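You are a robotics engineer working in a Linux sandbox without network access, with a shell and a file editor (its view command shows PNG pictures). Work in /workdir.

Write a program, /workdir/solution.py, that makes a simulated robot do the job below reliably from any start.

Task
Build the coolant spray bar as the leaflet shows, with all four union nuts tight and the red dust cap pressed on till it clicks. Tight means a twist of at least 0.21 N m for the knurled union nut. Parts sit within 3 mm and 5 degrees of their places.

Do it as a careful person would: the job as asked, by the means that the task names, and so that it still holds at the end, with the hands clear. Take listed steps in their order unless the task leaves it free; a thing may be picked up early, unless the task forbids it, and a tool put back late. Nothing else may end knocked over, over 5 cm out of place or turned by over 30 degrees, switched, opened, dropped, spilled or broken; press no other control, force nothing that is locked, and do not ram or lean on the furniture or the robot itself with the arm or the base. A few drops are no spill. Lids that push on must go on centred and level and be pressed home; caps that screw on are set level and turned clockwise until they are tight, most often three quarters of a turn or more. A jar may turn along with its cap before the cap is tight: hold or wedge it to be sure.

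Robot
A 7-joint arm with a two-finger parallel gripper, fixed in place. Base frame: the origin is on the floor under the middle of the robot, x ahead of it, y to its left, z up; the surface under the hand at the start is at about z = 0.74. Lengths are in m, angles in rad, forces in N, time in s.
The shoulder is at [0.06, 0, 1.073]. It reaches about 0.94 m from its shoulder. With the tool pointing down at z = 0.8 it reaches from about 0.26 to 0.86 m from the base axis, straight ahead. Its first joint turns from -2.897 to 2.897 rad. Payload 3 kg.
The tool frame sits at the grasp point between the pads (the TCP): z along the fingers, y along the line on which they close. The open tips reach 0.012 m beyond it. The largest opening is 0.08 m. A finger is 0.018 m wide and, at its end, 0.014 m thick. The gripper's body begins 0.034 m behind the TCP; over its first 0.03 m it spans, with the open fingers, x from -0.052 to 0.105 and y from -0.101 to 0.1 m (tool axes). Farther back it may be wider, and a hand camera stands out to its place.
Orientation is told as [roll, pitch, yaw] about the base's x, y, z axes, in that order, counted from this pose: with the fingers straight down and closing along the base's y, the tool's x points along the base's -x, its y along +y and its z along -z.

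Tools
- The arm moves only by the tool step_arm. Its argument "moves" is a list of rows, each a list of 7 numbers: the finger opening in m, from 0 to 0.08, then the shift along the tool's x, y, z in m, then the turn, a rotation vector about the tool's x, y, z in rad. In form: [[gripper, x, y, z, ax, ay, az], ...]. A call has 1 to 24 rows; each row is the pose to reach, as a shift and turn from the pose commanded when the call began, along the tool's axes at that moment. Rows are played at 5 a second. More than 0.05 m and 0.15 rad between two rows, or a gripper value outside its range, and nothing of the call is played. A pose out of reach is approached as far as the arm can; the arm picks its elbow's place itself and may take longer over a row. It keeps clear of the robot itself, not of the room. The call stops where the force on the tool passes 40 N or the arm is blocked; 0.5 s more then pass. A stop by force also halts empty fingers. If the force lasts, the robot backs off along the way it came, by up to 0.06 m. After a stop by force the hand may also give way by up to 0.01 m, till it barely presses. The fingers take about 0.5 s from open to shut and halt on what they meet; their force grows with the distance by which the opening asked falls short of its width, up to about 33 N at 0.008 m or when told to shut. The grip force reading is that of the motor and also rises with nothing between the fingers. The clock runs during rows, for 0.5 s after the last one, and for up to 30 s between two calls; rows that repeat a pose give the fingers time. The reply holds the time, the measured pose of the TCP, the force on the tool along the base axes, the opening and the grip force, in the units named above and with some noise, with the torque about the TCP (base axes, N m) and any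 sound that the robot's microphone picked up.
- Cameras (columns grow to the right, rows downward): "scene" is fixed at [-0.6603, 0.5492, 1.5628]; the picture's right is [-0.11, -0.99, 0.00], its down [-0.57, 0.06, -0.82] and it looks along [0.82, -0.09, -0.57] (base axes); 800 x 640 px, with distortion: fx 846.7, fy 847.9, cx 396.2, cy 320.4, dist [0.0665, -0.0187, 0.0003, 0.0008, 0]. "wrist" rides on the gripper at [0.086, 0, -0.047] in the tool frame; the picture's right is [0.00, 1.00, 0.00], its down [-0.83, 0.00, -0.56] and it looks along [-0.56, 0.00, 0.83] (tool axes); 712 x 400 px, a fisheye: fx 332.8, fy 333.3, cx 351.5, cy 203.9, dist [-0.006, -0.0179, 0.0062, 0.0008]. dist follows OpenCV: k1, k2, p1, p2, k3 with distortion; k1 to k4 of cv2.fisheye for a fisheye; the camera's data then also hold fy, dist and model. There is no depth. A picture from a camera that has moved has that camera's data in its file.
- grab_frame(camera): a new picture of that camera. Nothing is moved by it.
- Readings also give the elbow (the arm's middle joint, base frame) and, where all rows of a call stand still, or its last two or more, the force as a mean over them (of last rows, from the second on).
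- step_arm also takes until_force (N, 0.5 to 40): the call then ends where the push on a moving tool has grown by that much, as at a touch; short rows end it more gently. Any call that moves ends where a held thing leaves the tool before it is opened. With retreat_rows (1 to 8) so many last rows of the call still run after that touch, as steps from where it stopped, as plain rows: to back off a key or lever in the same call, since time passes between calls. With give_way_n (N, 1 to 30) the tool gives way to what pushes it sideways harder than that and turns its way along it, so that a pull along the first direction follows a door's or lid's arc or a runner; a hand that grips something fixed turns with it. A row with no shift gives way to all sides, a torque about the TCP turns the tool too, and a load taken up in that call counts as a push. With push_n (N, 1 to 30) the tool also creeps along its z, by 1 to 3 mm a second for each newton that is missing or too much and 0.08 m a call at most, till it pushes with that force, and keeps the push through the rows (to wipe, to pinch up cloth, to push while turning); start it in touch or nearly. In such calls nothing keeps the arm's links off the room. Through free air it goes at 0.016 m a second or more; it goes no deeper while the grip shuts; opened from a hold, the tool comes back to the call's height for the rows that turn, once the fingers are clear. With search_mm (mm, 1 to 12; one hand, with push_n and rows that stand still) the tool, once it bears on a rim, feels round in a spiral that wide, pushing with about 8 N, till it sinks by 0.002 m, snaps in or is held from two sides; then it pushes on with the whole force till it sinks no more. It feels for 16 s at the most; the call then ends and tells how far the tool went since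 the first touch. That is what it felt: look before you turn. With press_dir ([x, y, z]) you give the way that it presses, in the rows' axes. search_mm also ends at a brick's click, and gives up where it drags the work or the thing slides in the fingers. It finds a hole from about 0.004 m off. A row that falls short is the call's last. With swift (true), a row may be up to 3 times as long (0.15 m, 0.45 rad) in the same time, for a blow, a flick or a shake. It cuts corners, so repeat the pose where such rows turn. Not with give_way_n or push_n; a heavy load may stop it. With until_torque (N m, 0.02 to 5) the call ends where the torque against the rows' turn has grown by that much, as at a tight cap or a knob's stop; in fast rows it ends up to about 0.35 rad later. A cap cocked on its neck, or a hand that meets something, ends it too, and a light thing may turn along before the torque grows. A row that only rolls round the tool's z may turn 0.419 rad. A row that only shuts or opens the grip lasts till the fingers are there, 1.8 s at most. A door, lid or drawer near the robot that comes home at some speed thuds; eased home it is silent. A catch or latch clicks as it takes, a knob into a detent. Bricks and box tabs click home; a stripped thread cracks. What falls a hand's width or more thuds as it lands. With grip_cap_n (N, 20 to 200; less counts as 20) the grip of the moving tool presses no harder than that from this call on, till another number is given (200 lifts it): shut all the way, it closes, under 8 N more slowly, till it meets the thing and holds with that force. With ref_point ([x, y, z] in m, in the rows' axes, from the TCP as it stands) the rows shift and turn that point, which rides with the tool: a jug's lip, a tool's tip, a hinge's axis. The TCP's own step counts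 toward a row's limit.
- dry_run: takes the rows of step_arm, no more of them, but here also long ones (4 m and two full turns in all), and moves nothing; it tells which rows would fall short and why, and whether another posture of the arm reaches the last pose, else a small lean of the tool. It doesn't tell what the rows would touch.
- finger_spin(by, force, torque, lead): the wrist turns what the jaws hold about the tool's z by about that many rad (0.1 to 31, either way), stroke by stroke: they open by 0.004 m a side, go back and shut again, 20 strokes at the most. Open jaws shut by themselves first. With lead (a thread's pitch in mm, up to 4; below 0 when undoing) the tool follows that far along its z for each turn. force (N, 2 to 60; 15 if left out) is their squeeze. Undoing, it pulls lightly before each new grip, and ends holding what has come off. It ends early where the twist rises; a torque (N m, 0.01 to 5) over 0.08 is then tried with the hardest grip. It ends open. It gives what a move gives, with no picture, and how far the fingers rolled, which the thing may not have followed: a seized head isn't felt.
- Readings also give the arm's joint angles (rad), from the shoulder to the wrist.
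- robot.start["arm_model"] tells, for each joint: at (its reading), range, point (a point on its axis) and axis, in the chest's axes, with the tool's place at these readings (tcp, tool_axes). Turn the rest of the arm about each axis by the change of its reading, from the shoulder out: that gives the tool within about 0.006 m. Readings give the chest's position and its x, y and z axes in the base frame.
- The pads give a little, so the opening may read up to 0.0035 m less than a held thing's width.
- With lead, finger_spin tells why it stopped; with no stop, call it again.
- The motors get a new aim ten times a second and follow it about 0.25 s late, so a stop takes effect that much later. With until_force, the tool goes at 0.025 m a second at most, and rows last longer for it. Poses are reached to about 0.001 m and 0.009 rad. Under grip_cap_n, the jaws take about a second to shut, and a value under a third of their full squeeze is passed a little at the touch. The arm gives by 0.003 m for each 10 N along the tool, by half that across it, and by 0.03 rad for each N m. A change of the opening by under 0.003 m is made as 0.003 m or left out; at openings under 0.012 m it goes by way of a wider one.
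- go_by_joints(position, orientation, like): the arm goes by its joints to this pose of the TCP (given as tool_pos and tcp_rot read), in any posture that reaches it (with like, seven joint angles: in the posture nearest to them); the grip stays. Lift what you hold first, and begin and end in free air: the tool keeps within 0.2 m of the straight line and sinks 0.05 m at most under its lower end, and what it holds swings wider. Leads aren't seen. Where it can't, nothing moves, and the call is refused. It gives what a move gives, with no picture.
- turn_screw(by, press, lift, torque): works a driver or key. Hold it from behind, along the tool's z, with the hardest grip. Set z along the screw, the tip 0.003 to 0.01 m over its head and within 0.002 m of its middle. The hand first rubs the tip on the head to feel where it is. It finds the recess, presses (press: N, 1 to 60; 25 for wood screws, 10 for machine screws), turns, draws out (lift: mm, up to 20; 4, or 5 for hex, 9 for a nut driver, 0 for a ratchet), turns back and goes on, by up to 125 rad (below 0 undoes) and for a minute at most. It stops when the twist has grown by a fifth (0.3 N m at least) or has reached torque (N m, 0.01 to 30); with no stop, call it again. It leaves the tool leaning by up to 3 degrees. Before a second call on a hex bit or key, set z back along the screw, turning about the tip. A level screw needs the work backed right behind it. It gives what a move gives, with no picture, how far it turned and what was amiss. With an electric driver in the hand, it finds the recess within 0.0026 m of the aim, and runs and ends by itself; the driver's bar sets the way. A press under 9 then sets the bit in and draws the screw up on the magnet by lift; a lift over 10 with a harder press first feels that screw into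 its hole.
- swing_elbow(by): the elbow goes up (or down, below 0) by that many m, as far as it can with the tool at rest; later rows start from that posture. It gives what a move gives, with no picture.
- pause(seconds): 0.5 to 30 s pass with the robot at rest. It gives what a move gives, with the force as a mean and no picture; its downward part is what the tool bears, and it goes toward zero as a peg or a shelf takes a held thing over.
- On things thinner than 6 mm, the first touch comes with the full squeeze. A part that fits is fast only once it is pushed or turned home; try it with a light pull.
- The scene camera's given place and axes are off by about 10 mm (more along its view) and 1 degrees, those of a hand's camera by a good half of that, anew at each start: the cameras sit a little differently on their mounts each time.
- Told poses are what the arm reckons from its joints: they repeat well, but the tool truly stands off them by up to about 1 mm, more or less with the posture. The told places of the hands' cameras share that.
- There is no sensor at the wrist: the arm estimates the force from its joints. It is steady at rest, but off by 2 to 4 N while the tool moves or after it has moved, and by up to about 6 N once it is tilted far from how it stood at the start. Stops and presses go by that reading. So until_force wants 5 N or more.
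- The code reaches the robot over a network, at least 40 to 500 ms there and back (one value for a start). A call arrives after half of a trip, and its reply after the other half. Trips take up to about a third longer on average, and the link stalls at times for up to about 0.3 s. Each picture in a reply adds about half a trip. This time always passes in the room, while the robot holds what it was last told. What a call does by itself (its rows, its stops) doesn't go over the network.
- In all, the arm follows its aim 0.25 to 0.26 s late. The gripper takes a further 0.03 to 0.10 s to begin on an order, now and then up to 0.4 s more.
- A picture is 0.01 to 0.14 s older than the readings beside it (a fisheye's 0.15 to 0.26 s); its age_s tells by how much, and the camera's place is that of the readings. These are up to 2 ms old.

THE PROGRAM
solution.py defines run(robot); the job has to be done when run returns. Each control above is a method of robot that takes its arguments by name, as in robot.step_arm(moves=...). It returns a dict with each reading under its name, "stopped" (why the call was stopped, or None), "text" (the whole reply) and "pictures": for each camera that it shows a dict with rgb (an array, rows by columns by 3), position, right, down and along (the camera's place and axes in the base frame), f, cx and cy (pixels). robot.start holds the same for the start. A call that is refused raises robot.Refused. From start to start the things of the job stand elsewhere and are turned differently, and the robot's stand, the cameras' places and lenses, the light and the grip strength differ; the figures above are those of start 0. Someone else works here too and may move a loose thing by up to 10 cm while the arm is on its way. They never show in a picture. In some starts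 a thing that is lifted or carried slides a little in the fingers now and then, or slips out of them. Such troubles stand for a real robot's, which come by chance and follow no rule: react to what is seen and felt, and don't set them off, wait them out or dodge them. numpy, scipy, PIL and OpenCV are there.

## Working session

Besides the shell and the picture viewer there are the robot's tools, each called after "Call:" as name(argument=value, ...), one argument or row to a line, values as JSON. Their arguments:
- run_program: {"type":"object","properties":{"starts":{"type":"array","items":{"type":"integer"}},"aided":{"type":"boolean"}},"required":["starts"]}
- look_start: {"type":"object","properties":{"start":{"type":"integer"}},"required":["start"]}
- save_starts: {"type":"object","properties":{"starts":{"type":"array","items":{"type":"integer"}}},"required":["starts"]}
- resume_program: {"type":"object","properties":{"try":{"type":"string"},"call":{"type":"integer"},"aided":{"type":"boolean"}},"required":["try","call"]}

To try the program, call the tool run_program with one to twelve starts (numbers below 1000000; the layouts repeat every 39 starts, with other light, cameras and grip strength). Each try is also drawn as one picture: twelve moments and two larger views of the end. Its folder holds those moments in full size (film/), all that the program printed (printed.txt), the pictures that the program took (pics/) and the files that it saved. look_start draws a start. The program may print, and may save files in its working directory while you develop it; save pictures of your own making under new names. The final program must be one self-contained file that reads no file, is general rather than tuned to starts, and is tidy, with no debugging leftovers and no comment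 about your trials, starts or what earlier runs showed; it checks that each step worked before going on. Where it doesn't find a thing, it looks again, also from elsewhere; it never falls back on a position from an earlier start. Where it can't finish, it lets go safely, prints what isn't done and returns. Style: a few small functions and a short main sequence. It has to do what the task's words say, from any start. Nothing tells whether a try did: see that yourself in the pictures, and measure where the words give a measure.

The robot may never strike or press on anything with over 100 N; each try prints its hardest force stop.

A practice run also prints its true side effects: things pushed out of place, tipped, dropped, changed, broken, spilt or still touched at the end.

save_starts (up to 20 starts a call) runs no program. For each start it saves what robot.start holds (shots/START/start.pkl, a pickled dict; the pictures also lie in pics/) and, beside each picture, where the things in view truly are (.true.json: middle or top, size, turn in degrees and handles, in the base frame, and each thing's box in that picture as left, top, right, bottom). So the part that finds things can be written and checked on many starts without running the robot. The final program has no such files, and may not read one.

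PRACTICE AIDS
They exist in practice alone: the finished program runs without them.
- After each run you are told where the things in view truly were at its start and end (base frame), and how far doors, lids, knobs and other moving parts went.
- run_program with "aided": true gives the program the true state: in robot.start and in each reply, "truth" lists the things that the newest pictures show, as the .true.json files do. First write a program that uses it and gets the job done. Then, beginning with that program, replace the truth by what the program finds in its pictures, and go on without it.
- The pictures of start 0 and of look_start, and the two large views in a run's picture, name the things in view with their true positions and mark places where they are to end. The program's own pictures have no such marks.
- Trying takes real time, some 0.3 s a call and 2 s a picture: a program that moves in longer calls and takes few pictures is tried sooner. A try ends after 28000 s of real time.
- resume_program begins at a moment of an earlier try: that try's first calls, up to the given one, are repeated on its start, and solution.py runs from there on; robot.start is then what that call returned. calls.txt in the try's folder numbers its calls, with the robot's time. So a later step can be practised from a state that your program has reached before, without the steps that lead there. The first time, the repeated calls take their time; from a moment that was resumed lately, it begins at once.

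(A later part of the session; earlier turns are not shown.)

```bash
cd /workdir && ls && cat build.sh && wc -l src/*.py && cat src/a_head.py src/b_shape.py
```

```text
build.sh
dev.py
devhook.py
kin0.py
lib0.py
mont.py
pics
runs
shots
solution.py
src
start0
tmp
vis0.py
#!/bin/bash
# build.sh [dev files...] : solution.py = src + given dev files
cd /workdir; cat src/*.py "$@" > solution.py; python3 -c "import ast;ast.parse(open('solution.py').read())" && wc -l solution.py
   78 src/a_head.py
   90 src/b_shape.py
  153 src/c_view.py
   98 src/d_big.py
   91 src/e_part.py
  107 src/f_arm.py
  116 src/g_plan.py
   36 src/h_survey.py
  769 total
"""Builds the coolant spray bar with a 7-joint arm and its wrist camera.

Lengths are in metres, except in the part drawings, which are in millimetres.
A pose is a pair (position, rotation matrix) in the robot's base frame.
"""
from copy import copy
from dataclasses import dataclass
from functools import lru_cache

import cv2
import numpy as np
from scipy.spatial.transform import Rotation

MM = 1e-3
UP = np.array([0.0, 0.0, 1.0])
BENCH = 0.74
BOARD_SIZE = np.array([0.26, 0.2, 0.018])
BLOCK_SIZE = np.array([0.216, 0.04, 0.038])
PLATE_SIZE = np.array([0.244, 0.072, 0.008])
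LEAFLET_SIZE = np.array([0.42, 0.134, 0.265])
PORTS = np.array([[x, 0, 0.052] for x in (-0.088, -0.024, 0.032, 0.088)])
SHOULDER = np.array([0.06, 0.0, 1.073])
CAMERA = (np.array([0.086, 0.0, -0.047]), np.array([[0, -0.8268, -0.5625], [1, 0, 0], [0, -0.5625, 0.8268]]))
FINGERS_DOWN = np.diag([-1.0, 1.0, -1.0])
FINGERTIP = 0.012
WIDE_OPEN = 0.08
# Boxes (lowest and highest corner, mm) in the tool frame; a finger's y counts from its pad.
FINGER = [((-9, 0, -6), (9, 14, 12)), ((-10, 8, -34), (10, 28, -8))]
HAND = [((-33, -101, -74), (33, 101, -36)), ((33, -40, -95), (103, 40, -45)), ((-92, -45, -150), (45, 45, -106))]


class Trouble(Exception):
    """A step did not work out."""


def turn(vector):
    return Rotation.from_rotvec(vector).as_matrix()


def about(axis, angle):
    return turn(np.multiply.outer(angle, np.eye(3)[axis]))


def angle_between(a, b):
    return Rotation.from_matrix(a @ np.swapaxes(b, -1, -2)).magnitude()


def unit(v):
    return v / (np.linalg.norm(v, axis=-1, keepdims=True) + 1e-12)


def grid(*axes):
    return np.stack(np.meshgrid(*axes, indexing="ij"), -1).reshape(-1, len(axes))


def flat_pose(x, y, yaw):
    return np.array([x, y, BENCH]), about(2, yaw)


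def place_of(pose):
    return np.r_[pose[0][:2], np.arctan2(pose[1][1, 0], pose[1][0, 0])]


def to_world(pose, points):
    return pose[0] + points @ pose[1].T


def to_local(pose, points):
    return (points - pose[0]) @ pose[1]



def compose(outer, inner):
    return to_world(outer, inner[0]), outer[1] @ inner[1]


def relative(outer, pose):
    return to_local(outer, pose[0]), outer[1].T @ pose[1]

# ---------------------------------------------------------------- shapes

# Half sections (radius, height in mm) of the turned parts: round the outside from foot to top, then back inside.
INSERT = [(0, 0), (5.9, 0), (5.9, 13), (9, 13), (9, 22), (6, 22), (5.6, 17.6), (0, 17.6)]
FLANGE = [(0, 0), (4.5, 0), (4.5, 3.8), (9, 3.8), (9, 6.3), (6, 6.3)]
SECTIONS = {
    "port": [(10.9, -14), (10.9, -1), (9.9, 0), (6.7, 0), (6.2, -14)],
    "valve": INSERT,
    "strainer": INSERT,
    "tail": FLANGE + [(6, 38), (5.1, 43), (3.8, 43), (3.8, 10), (0, 10)],
    "jet": FLANGE + [(6, 20.5), (3.4, 24), (0, 24)],
    "nut": [(12, 0), (14, 0), (14, 4), (15, 4), (15, 18.2), (11.1, 23), (6.5, 23), (6.5, 20.2), (12, 20.2)],
    "cap": [(6.3, 0), (8.7, 0), (8.7, 1.5), (8.1, 1.5), (8.1, 18), (0, 18), (0, 16), (6.3, 16)],
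}


def polygon_edges(corners, spacing=0.006):
    points, tangents = [], []
    for a, b in zip(corners, np.roll(corners, -1, 0)):
        count = int(np.linalg.norm(b - a) / spacing)
        points.append(np.linspace(a, b, count + 2)[1:-1])
        tangents.append(np.tile(unit(b - a), (count, 1)))
    return np.vstack(points), np.vstack(tangents)


def top_edges(size):
    return polygon_edges(np.array([[-1, -1, 2], [1, -1, 2], [1, 1, 2], [-1, 1, 2]]) * size / 2)


def board_outline(eye):
    return top_edges(BOARD_SIZE)


def leaflet_outline(eye):
    return polygon_edges(np.array([[-0.5, 0, 0], [0.5, 0, 0], [0.5, 1, 1], [-0.5, 1, 1]]) * LEAFLET_SIZE, 0.012)


def sight_lines(points, eye):
    return points[:, None] + unit(eye - points)[:, None] * np.geomspace(0.7, 60, 36)[:, None] * MM


def revolve(profile, angles):
    return np.stack([profile[:, 0] * np.cos(angles), profile[:, 0] * np.sin(angles), profile[:, 1]], 1)


class Turned:
    """A solid of revolution about its z axis, with the edges that it shows to an eye."""

    def __init__(self, section):
        self.section = np.array(section) * MM
        self.radius, self.height = self.section.max(0)
        sides = unit(np.roll(self.section, -1, 0) - self.section)
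        sharp = ((sides * np.roll(sides, 1, 0)).sum(1) < 0.9) & (self.section[:, 0] > 0)
        counts = (self.section[sharp, 0] * 2 * np.pi / (1.5 * MM)).astype(int)
        angles = np.concatenate([np.linspace(0, 2 * np.pi, count, endpoint=False) for count in counts])
        self.rims = (revolve(np.repeat(self.section[sharp], counts, 0), angles),
                     np.c_[-np.sin(angles), np.cos(angles), 0 * angles])
        profile, slopes = polygon_edges(self.section, 1.2 * MM)
        self.flanks = profile[slopes[:, 1] > 0.1], slopes[slopes[:, 1] > 0.1]
        self.solid = np.zeros((1000, 200), np.uint8)
        cv2.fillPoly(self.solid, [np.int32(self.section * 1e4 + [0, 200.5])], 1)
        self.solid = cv2.erode(self.solid, np.ones((3, 3)))

    def contains(self, points):
        radius = np.clip(np.hypot(points[..., 0], points[..., 1]) * 1e4 + 0.5, 0, 199)
        return self.solid[np.clip(points[..., 2] * 1e4 + 200.5, 0, 999).astype(int), radius.astype(int)] > 0

    def __call__(self, eye):
        profile, slopes = self.flanks
        graze = (profile[:, 0] + slopes[:, 0] / slopes[:, 1] * (eye[2] - profile[:, 1])) / np.hypot(*eye[:2])
        profile, slopes, graze = (a[abs(graze) < 1] for a in (profile, slopes, graze))
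        sides = [np.arctan2(eye[1], eye[0]) + sign * np.arccos(graze) for sign in (-1, 1)]
        points, tangents = map(np.vstack, zip(self.rims, *[(revolve(profile, a), revolve(slopes, a)) for a in sides]))
        shown = ~self.contains(sight_lines(points, eye)).any(1)
        return points[shown], tangents[shown]


SHAPES = {kind: Turned(section) for kind, section in SECTIONS.items()}


def bar_outline(eye):
    pieces = [top_edges(BLOCK_SIZE), top_edges(PLATE_SIZE)]
    for port in PORTS:
        points, tangents = SHAPES["port"](eye - port)
        pieces.append((points + port, tangents))
    points, tangents = map(np.vstack, zip(*pieces))
    lines = sight_lines(points, eye)
    hidden = (abs(lines) < BLOCK_SIZE * [0.5, 0.5, 1]).all(2).any(1)
    return points[~hidden], tangents[~hidden]
```

```bash
cd /workdir && cat src/c_view.py src/d_big.py
```

```text
# ---------------------------------------------------------------- pictures

class View:
    """A wrist picture, balanced on the green bench, with its camera."""

    def __init__(self, picture, tool, opening, mount):
        self.focal = np.array([picture["f"], picture["fy"]])
        self.centre = np.array([picture["cx"], picture["cy"]])
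        self.lens = np.r_[picture["dist"][::-1], 1.0]
        self.tool = tool
        self.set_mount(mount)
        self.read_colours(picture["rgb"].astype(np.float32))
        self.mask_fingers(opening)

    def set_mount(self, mount):
        self.pose = compose(compose(self.tool, CAMERA), (mount[:3], turn(mount[3:])))

    def read_colours(self, rgb):
        green = rgb[..., 1] > 1.1 * np.maximum(rgb[..., 0], rgb[..., 2]) + 3
        bench = np.median(rgb[green], 0) if green.sum() > 2000 else np.array([125, 150, 125])
        self.image = (rgb * np.array([123, 150, 128]) / bench).astype(np.float32)
        red, self.light, blue = np.moveaxis(cv2.GaussianBlur(self.image, (0, 0), 0.9) + 6, 2, 0)
        red, blue = np.log(red / self.light), np.log(blue / self.light)
        grey = (abs(red) < 0.16) & (abs(blue) < 0.2)
        self.colour = {"green": (red < -0.09) & (blue < -0.06),
                       "blue": (blue > 0.2) & (red < -0.1),
                       "brass": (red > 0.02) & (red < 0.45) & (blue < -0.25),
                       "red": (red > 0.45) & (blue > -0.4)}
        self.colour["grey"] = grey & ~self.colour["green"]
        self.colour["dark"] = self.colour["grey"] & (self.light < 135)
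        self.colour["pale"] = self.colour["grey"] & (self.light > 135)
        smooth = np.sqrt(cv2.GaussianBlur(self.image, (0, 0), 0.8) + 6)
        gx, gy = (cv2.Sobel(smooth, -1, *d, scale=1 / 8) for d in ((1, 0), (0, 1)))
        xx, yy, xy = (gx * gx).sum(2), (gy * gy).sum(2), (gx * gy).sum(2)
        self.grain = np.dstack([xx - yy, 2 * xy]) / (xx + yy + 0.04)[..., None]
        self.soft_grain = cv2.GaussianBlur(self.grain, (0, 0), 1.2)

    def mask_fingers(self, opening):
        rows, columns = np.indices(self.light.shape)
        self.clear = np.hypot(columns - self.centre[0], rows - self.centre[1]) < 340
        self.clear[:3], self.clear[-3:] = False, False
        boxes = [(grid(*zip(low, high)) * MM + [0, opening / 2, 0]) * [1, side, 1]
                 for low, high in FINGER for side in (-1, 1)]
        self.clear &= ~self.covered([to_world(self.tool, box) for box in boxes])

    def covered(self, clouds):
        """The pixels that these clouds of points cover."""
        mask = np.zeros(self.light.shape, np.uint8)
        for points in clouds:
            ahead = points[unit(to_local(self.pose, points))[:, 2] > 0.1]
            if len(ahead):
                cv2.fillConvexPoly(mask, cv2.convexHull(np.int32(self.project(ahead).round())), 1)
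        return cv2.dilate(mask, np.ones((5, 5))) > 0

    def without(self, clouds):
        view = copy(self)
        view.clear = self.clear & ~self.covered(clouds)
        return view

    def project(self, points):
        p = to_local(self.pose, points)
        radius = np.hypot(p[..., 0], p[..., 1]) + 1e-12
        angle = np.minimum(np.arctan2(radius, p[..., 2]), 1.5)
        scale = angle * np.polyval(self.lens, angle ** 2) / radius
        return p[..., :2] * scale[..., None] * self.focal + self.centre

    def on_plane(self, pixels, height):
        p = (pixels - self.centre) / self.focal
        angle = radius = np.linalg.norm(p, axis=-1, keepdims=True) + 1e-12
        for _ in range(6):
            angle = radius / np.polyval(self.lens, angle ** 2)
        ray = np.concatenate([p * np.sin(angle) / radius, np.cos(angle)], -1) @ self.pose[1].T
        return self.pose[0] + ray * (height - self.pose[0][2]) / np.minimum(ray[..., 2:], -1e-3)

    def normals(self, points, tangents):
        pixels = self.project(points)
        along = unit(self.project(points + 1e-4 * tangents) - pixels)
        return pixels, along[..., ::-1] * [-1, 1]


def sample(image, pixels, how=cv2.INTER_LINEAR):
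    """The image's values at the pixels, zero outside."""
    table = np.float32(pixels).reshape(len(pixels), -1, 2)
    values = cv2.remap(np.asarray(image, np.float32), table, None, how)
    return values.reshape(pixels.shape[:-1] + image.shape[2:])


def agreement(grain, pixels, normals):
    """1 where the picture has an edge across the normal, 0 where it is plain."""
    x, y = normals[..., 0], normals[..., 1]
    grain = sample(grain, pixels)
    return grain[..., 0] * (x * x - y * y) + grain[..., 1] * 2 * x * y


def nearest_edges(view, pixels, normals, reach):
    """Offsets along the normals to the nearest clear edges, and their weights."""
    steps = np.arange(-reach - 1, reach + 1.1, 0.5)
    lines = pixels[:, None] + normals[:, None] * steps[:, None]
    aside = normals[:, None, ::-1] * [1, -1]
    profile = sum(sample(view.image, lines + k * aside, cv2.INTER_CUBIC) for k in (-1, 0, 1)) / 3
    slope = np.linalg.norm(profile[:, 2:] - profile[:, :-2], axis=2)
    before, here, after, steps = slope[:, :-2], slope[:, 1:-1], slope[:, 2:], steps[2:-2]
    strength = np.maximum(agreement(view.grain, lines[:, 2:-2], normals[:, None]), 0)
    merit = ((here > before) & (here >= after)) * strength * here ** 0.3
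    merit = merit * np.exp(-(steps / reach) ** 2 * 1.5)
    best = np.arange(len(pixels)), merit.argmax(1)
    bend = np.minimum(before[best] - 2 * here[best] + after[best], -1e-6)
    offsets = steps[best[1]] + np.clip(0.25 * (before[best] - after[best]) / bend, -0.5, 0.5)
    return offsets, strength[best] * (merit[best] > 0)


def find_outline(view, outline, pose, reach):
    """The outline's points in sight, with the pixel, normal and weight of each one's edge."""
    points, tangents = outline(to_local(pose, view.pose[0]))
    pixels, normals = view.normals(to_world(pose, points), tangents @ pose[1].T)
    seen = sample(view.clear, pixels) > 0.9 if len(points) else np.zeros(0, bool)
    if not seen.any():
        return points[seen], pixels[seen], normals[seen], np.zeros(0), np.zeros(0)
    points, pixels, normals = points[seen], pixels[seen], normals[seen]
    offsets, weights = nearest_edges(view, pixels, normals, reach)
    return points, pixels + normals * offsets[:, None], normals, weights, offsets


def edge_hits(views, outline, pose):
    """For each outline point in sight, how well an edge in the picture lies on it (0 to 1)."""
    found = [find_outline(view, outline, pose, 2) for view in views]
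    return np.concatenate([weights * np.exp(-(offsets / 1.2) ** 2) for *_, weights, offsets in found])


def align(views, outline, pose_of, start, spread, reaches=(5, 3, 2, 2)):
    """The parameters for pose_of, near start, that lay the outline on the pictures' edges."""
    x, nudges = np.array(start, float), 1e-5 * np.eye(len(start))
    for reach in reaches:
        pose = pose_of(x)
        found = [find_outline(view, outline, pose, reach) for view in views]
        weights = np.concatenate([f[3] for f in found])

        def misses(y):
            pose = pose_of(y)
            return np.concatenate([((view.project(to_world(pose, points)) - edges) * normals).sum(1)
                                   for view, (points, edges, normals, *_) in zip(views, found)])

        miss = misses(x)
        slopes = np.stack([(misses(x + nudge) - miss) / 1e-5 for nudge in nudges], 1)
        prior, step = np.diag(1 / np.square(spread)), np.zeros(len(x))
        for _ in range(6):
            trust = slopes.T * weights / (1 + ((miss + slopes @ step) / (0.3 * reach)) ** 2)
            step = -np.linalg.solve(trust @ slopes + prior, trust @ miss + prior @ (x - start))
        x = x + step
    pose_of(x)
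    return x


# ---------------------------------------------------------------- the bar, the boards and the leaflet

CELL = 0.004
MAP_CORNER = np.array([-0.3, -1.0])
MAP_SHAPE = (350, 500)
MAP_PLACES = (MAP_CORNER + CELL * grid(*map(np.arange, MAP_SHAPE))).reshape(*MAP_SHAPE, 2)


def top_view(views, masks, height):
    """A map of the share of views whose mask is set there, and one of how closely the views see each place."""
    places = np.dstack([MAP_PLACES, np.broadcast_to(BENCH + height, MAP_SHAPE)])
    shown, seen = 0, 0
    for view, mask in zip(views, masks):
        pixels = view.project(places)
        weight = sample(view.clear, pixels) / np.square(places - view.pose[0]).sum(2)
        shown, seen = shown + weight * sample(mask, pixels), seen + weight
    return np.float32(shown / (seen + 1e-6)), seen


def colour_map(views, colour, height):
    return top_view(views, [view.colour[colour] for view in views], height)[0]


def find_rectangles(inside, outside, size, count):
    """The best places (x, y, yaw) for rectangles that are filled with one map and ringed by the other."""
    half = int((np.hypot(*size[:2]) / 2 + 0.02) / CELL)
    offsets = CELL * grid(*[np.arange(-half, half + 1)] * 2)
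    yaws, scores = np.radians(np.arange(0, 180, 3)), []
    for yaw in yaws:
        beyond = (abs(offsets @ about(2, yaw)[:2, :2]) - size[:2] / 2).max(1).reshape(2 * half + 1, -1)
        masks = beyond < 0, (beyond > 0) & (beyond < 0.02)
        scores.append(sum(cv2.filter2D(image, -1, np.float32(mask / mask.sum()))
                          for image, mask in zip((inside, outside), masks)))
    best, turns, found = np.max(scores, 0), np.argmax(scores, 0), []
    for _ in range(count):
        cell = np.unravel_index(best.argmax(), MAP_SHAPE)
        found.append([*(MAP_CORNER + CELL * np.array(cell)), yaws[turns[cell]]])
        cv2.circle(best, (int(cell[1]), int(cell[0])), int(max(0.05, 0.8 * size[1]) / CELL), 0, -1)
    return found


def fit_flat(views, outline, guess, reaches=(12, 8, 5, 3, 2, 2)):
    """Fits a thing that rests on the bench; gives its (x, y, yaw) and how well it fits (0 to 1)."""
    place = align(views, outline, lambda x: flat_pose(*x), guess, [0.01, 0.01, 0.1], reaches)
    hits = edge_hits(views, outline, flat_pose(*place))
    return place, hits.sum() / (len(hits) + 20)


def calibrate(views, guesses, mount):
    """Fits the bar together with the camera's mount on the hand; gives the bar's pose, the mount and the fit."""
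    def pose_of(x):
        for view in views:
            view.set_mount(x[4:])
        return np.array([x[0], x[1], BENCH + x[3]]), about(2, x[2])

    spread = [0.02, 0.02, 0.1, MM] + [0.004, 0.004, 0.01] + [0.01] * 3
    fits = [align(views, bar_outline, pose_of, np.r_[guess, 0, mount], spread, (14, 10, 7, 5, 3, 2, 2))
            for guess in guesses]
    merits = [edge_hits(views, bar_outline, pose_of(x)).mean() for x in fits]
    best = fits[np.nanargmax(merits + [-1]) % len(fits)]
    return pose_of(best), best[4:], np.nanmax(merits + [0])


def bar_guesses(views):
    other = top_view(views, [~view.colour["green"] for view in views], 0.02)[0]
    return find_rectangles(other, colour_map(views, "green", 0.02), PLATE_SIZE, 3)


def both_ways(place):
    return [place, np.add(place, [0, 0, np.pi])]


def find_boards(views):
    dark, green = (colour_map(views, colour, BOARD_SIZE[2]) for colour in ("dark", "green"))
    fits = [fit_flat(views, board_outline, guess) for guess in find_rectangles(dark, green, BOARD_SIZE, 4)]
    return sorted(fits, key=lambda fit: -fit[1])[:2]


def find_leaflet(views):
    pale, green = (colour_map(views, colour, 0.0) for colour in ("pale", "green"))
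    strip = np.array([LEAFLET_SIZE[0], 0.03])
    fits = []
    for x, y, yaw in find_rectangles(pale, green, strip, 5):
        yaw += np.pi * (about(2, yaw)[:2, 1] @ [x, y] < 0)
        foot = to_world(flat_pose(x, y, yaw), np.array([0, -strip[1] / 2, 0]))
        fits.append(fit_flat(views, leaflet_outline, [*foot[:2], yaw], (20, 12, 8, 5, 3, 2)))
    return max(fits, key=lambda fit: fit[1])



def find_bench_top(views):
    """A map of how far each place lies inside the green bench's edge."""
    green = cv2.morphologyEx(np.uint8(colour_map(views, "green", 0.0) > 0.6), cv2.MORPH_OPEN, np.ones((5, 5)))
    _, labels, sizes, _ = cv2.connectedComponentsWithStats(green)
    large = (sizes[:, -1] > 0.1 * green.sum())[labels] & (green > 0)
    top = cv2.fillConvexPoly(np.zeros_like(green), cv2.convexHull(cv2.findNonZero(np.uint8(large))), 1)
    return CELL * cv2.distanceTransform(top, cv2.DIST_L2, 5)
```

```bash
cd /workdir && cat src/e_part.py src/f_arm.py
```

```text
# ---------------------------------------------------------------- the small parts

LYING = {"valve": 76, "strainer": 76, "tail": 96, "jet": 102, "nut": 90, "cap": 90}
STEM = {"valve": 0.013, "strainer": 0.013, "tail": 0.004, "jet": 0.004, "nut": 0, "cap": 0}


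@dataclass(eq=False)
class Part:
    kind: str
    pose: tuple
    sunk: float = 0.0
    fit: float = 0.0
    evidence: float = 0.0

    @property
    def shape(self):
        return SHAPES[self.kind]

    @property
    def size(self):
        return [2 * self.shape.radius, self.shape.height]

    @property
    def axis(self):
        return self.pose[1][:, 2]

    @property
    def middle(self):
        return self.pose[0] + self.axis * self.shape.height / 2

    def outline(self, eye):
        points, tangents = self.shape(eye)
        shown = points[:, 2] > self.sunk - 1e-4
        return points[shown], tangents[shown]


def rest_pose(kind, floor, x, y, azimuth, tilt):
    """The pose of a part that touches the floor, its middle over (x, y) and its top tilted towards the azimuth."""
    shape, rotation = SHAPES[kind], about(2, azimuth) @ about(1, tilt)
    lowest = (shape.section @ [-abs(np.sin(tilt)), np.cos(tilt)]).min()
    return np.array([x, y, floor - lowest]) - rotation[:, 2] * [1, 1, 0] * shape.height / 2, rotation


def postures(kind, floor, leaning):
    """The ways (floor, depth in a hole, azimuth, tilt) in which a part may rest on the floor."""
    tilts = np.radians([25, 45, 65, 115, 135, 155] if leaning else [LYING[kind]])
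    ways = [(floor, 0, *angles) for angles in grid(np.radians(np.arange(0, 360, 15)), tilts)]
    if not leaning:
        ways += [(floor, 0, 0, 0), (floor, 0, 0, np.pi)]
        ways += [(floor - STEM[kind], STEM[kind], 0, 0)] * bool(floor > BENCH and STEM[kind])
    return ways


def best_shift(views, part, shifts):
    """How well the best of the shifts lays the part's outline on the pictures, and that shift."""
    merit = 0
    for view in views:
        points, tangents = part.outline(to_local(part.pose, view.pose[0]))
        pixels, normals = view.normals(to_world(part.pose, points[::2]), tangents[::2] @ part.pose[1].T)
        moves = view.project(part.middle + shifts) - view.project(part.middle)
        seen = sample(view.clear, pixels)
        merit = merit + (agreement(view.soft_grain, pixels + moves[:, None], normals) - 0.15) @ seen
    return merit.max(), shifts[merit.argmax()]


def weigh(views, part):
    """Notes how well the part fits (0 to 1) and how much it explains, letting each picture be a little off."""
    def pose_of(shift):
        return part.pose[0] + shift, part.pose[1]

    hits = np.concatenate([edge_hits([view], part.outline, pose_of(
        align([view], part.outline, pose_of, np.zeros(3), [0.15 * MM] * 3, (3, 2)))) for view in views])
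    part.fit, part.evidence = hits.sum() / (len(hits) + 10), (hits - 0.25).sum()
    return part


def identify(views, kinds, spot, floors, leaning=False):
    """The part, of one of the kinds, that best explains the pictures of the spot."""
    shifts, rough, fitted = grid(*[np.arange(-8, 9) * MM] * 2, [0]), [], []
    for kind in kinds:
        for floor, sunk, azimuth, tilt in (way for floor in floors for way in postures(kind, floor, leaning)):
            part = Part(kind, rest_pose(kind, floor, *spot, azimuth, tilt), sunk)
            merit, shift = best_shift(views, part, shifts)
            rough.append((merit, part, [floor, *(spot + shift[:2]), azimuth, tilt]))
    for _, part, start in sorted(rough, key=lambda entry: -entry[0])[:6]:
        spread = [0.2 * MM, 0.003, 0.003, 0.2, 0.2 if leaning else 1e-4]
        place = align(views, part.outline, lambda x: rest_pose(part.kind, *x), start, spread, (4, 3, 2))
        part.pose = rest_pose(part.kind, start[0], *place[1:4], place[4] if leaning else start[4])
        fitted.append(weigh(views, part))
    return max(fitted, key=lambda part: part.evidence)

# ---------------------------------------------------------------- the arm

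def bearing_of(points):
    return np.arctan2(points[..., 1], points[..., 0] - SHOULDER[0])


def reach_of(points):
    return np.hypot(points[..., 1], points[..., 0] - SHOULDER[0])


def polar(bearing, reach, height):
    return np.stack(np.broadcast_arrays(SHOULDER[0] + reach * np.cos(bearing), reach * np.sin(bearing), height), -1)


def attitude(angles):
    """The tool's rotation matrix for its roll, pitch and yaw."""
    return Rotation.from_euler("xyz", angles).as_matrix() @ FINGERS_DOWN


def stance_of(position, rotation):
    """Position, roll, pitch and yaw, the yaw counted so that the wrist can turn through it."""
    stance = np.concatenate([position, Rotation.from_matrix(rotation @ FINGERS_DOWN).as_euler("xyz")], -1)
    lowest = bearing_of(position) - 0.75 * np.pi
    stance[..., 5] = lowest + (stance[..., 5] - lowest) % (2 * np.pi)
    return stance


class Kinematics:
    def __init__(self, start):
        model, chest = start["arm_model"], np.array(start["chest position"])
        self.zero, self.limits = np.array(model["at"]), np.array(model["range"]).T
        self.points, self.axes = np.array(model["point"]) + chest, unit(np.array(model["axis"]))
        self.tool = np.array(model["tcp"]) + chest, np.array(model["tool_axes"]).T

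    def forward(self, joints):
        rotation, shift, points, axes = np.tile(np.eye(3), (len(joints), 1, 1)), 0, [], []
        for point, axis, angles in zip(self.points, self.axes, (joints - self.zero).T):
            points.append(rotation @ point + shift)
            axes.append(rotation @ axis)
            rotation = rotation @ turn(axis * angles[:, None])
            shift = points[-1] - rotation @ point
        return rotation @ self.tool[0] + shift, rotation @ self.tool[1], np.stack(points, 1), np.stack(axes, 1)

    def solve(self, stances):
        """Elbow-up joint angles for the stances, and the room they leave to the limits (below 0: out of reach)."""
        rest = np.tile([0, 0.6, 0, 1.7, 0, 0.8, 0], (len(stances), 1))
        rest[:, 0] = bearing_of(stances)
        rest[:, 6] = np.clip(rest[:, 0] - stances[:, 5], *self.limits[:, 6])
        joints, wanted = rest.copy(), attitude(stances[:, 3:])
        for pull in [0.3] * 22 + [0] * 10:
            position, rotation, points, axes = self.forward(joints)
            twist = Rotation.from_matrix(wanted @ rotation.swapaxes(1, 2)).as_rotvec()
            error = np.c_[stances[:, :3] - position, 0.3 * twist][..., None]
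            slopes = np.concatenate([np.cross(axes, position[:, None] - points), 0.3 * axes], 2)
            drift = ((rest - joints) * pull * [1, 0.1, 1, 0.1, 0.15, 0.15, 0.05])[..., None]
            gain = slopes.swapaxes(1, 2) @ slopes + 3e-4 * np.eye(6)
            step = (drift + slopes @ np.linalg.solve(gain, error - slopes.swapaxes(1, 2) @ drift))[..., 0]
            joints = np.clip(joints + step / np.maximum(1, abs(step).max(1, keepdims=True) / 0.4), *self.limits)
        room = np.minimum(joints - self.limits[0], self.limits[1] - joints).min(1)
        return joints, np.where(np.linalg.norm(error, axis=(1, 2)) < MM, room, -1)


class Arm:
    """The robot's controls, with its latest readings."""

    def __init__(self, robot):
        self.robot, self.kinematics = robot, Kinematics(robot.start)
        self.opening, self.mount = WIDE_OPEN, np.zeros(6)
        self.read(robot.start)

    def read(self, reply):
        self.reply, self.width, self.joints = reply, reply["grip_width"], np.array(reply["joint angles"])
        self.pose = np.array(reply["tool_pos"]), attitude(reply["tcp_rot"])
        self.stance = stance_of(*self.pose)
        self.stance[5] += 2 * np.pi * round((self.joints[0] - self.joints[6] - self.stance[5]) / (2 * np.pi))
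        return reply["stopped"]

    def play(self, shifts, twists=0.0, **guards):
        """Plays shifts and turns given along the base axes; tells why the arm stopped, if it did."""
        shifts, twists = np.broadcast_arrays(np.array(shifts, float), twists)
        rows = np.c_[np.full(len(shifts), self.opening), shifts @ self.pose[1], twists @ self.pose[1]]
        return self.read(self.robot.step_arm(moves=rows.tolist(), **guards))

    def follow(self, stances, **guards):
        """Goes through the stances, one a row, and rests at the last."""
        stances = np.vstack([stances, stances[-1]])
        for rows in np.array_split(stances, -(-len(stances) // 24)):
            twists = Rotation.from_matrix(attitude(rows[:, 3:]) @ self.pose[1].T).as_rotvec()
            if self.play(rows[:, :3] - self.pose[0], twists, **guards):
                raise Trouble(f"the arm was stopped: {self.reply['stopped']}")

    def lift_elbow(self):
        if abs(self.joints[2]) > 0.45:
            self.read(self.robot.swing_elbow(by=0.3))

    def shift(self, vector, step=0.02, **guards):
        count = int(np.clip(np.ceil(np.linalg.norm(vector) / step), 1, 24))
        return self.play(np.linspace(0, vector, count + 1)[1:], **guards)

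    def grip(self, opening, **options):
        self.opening = opening
        self.play(np.zeros((2, 3)), **options)

    def look(self):
        self.read(self.robot.pause(seconds=0.5))
        return View(self.robot.grab_frame(camera="wrist")["pictures"]["wrist"], self.pose, self.width, self.mount)
```

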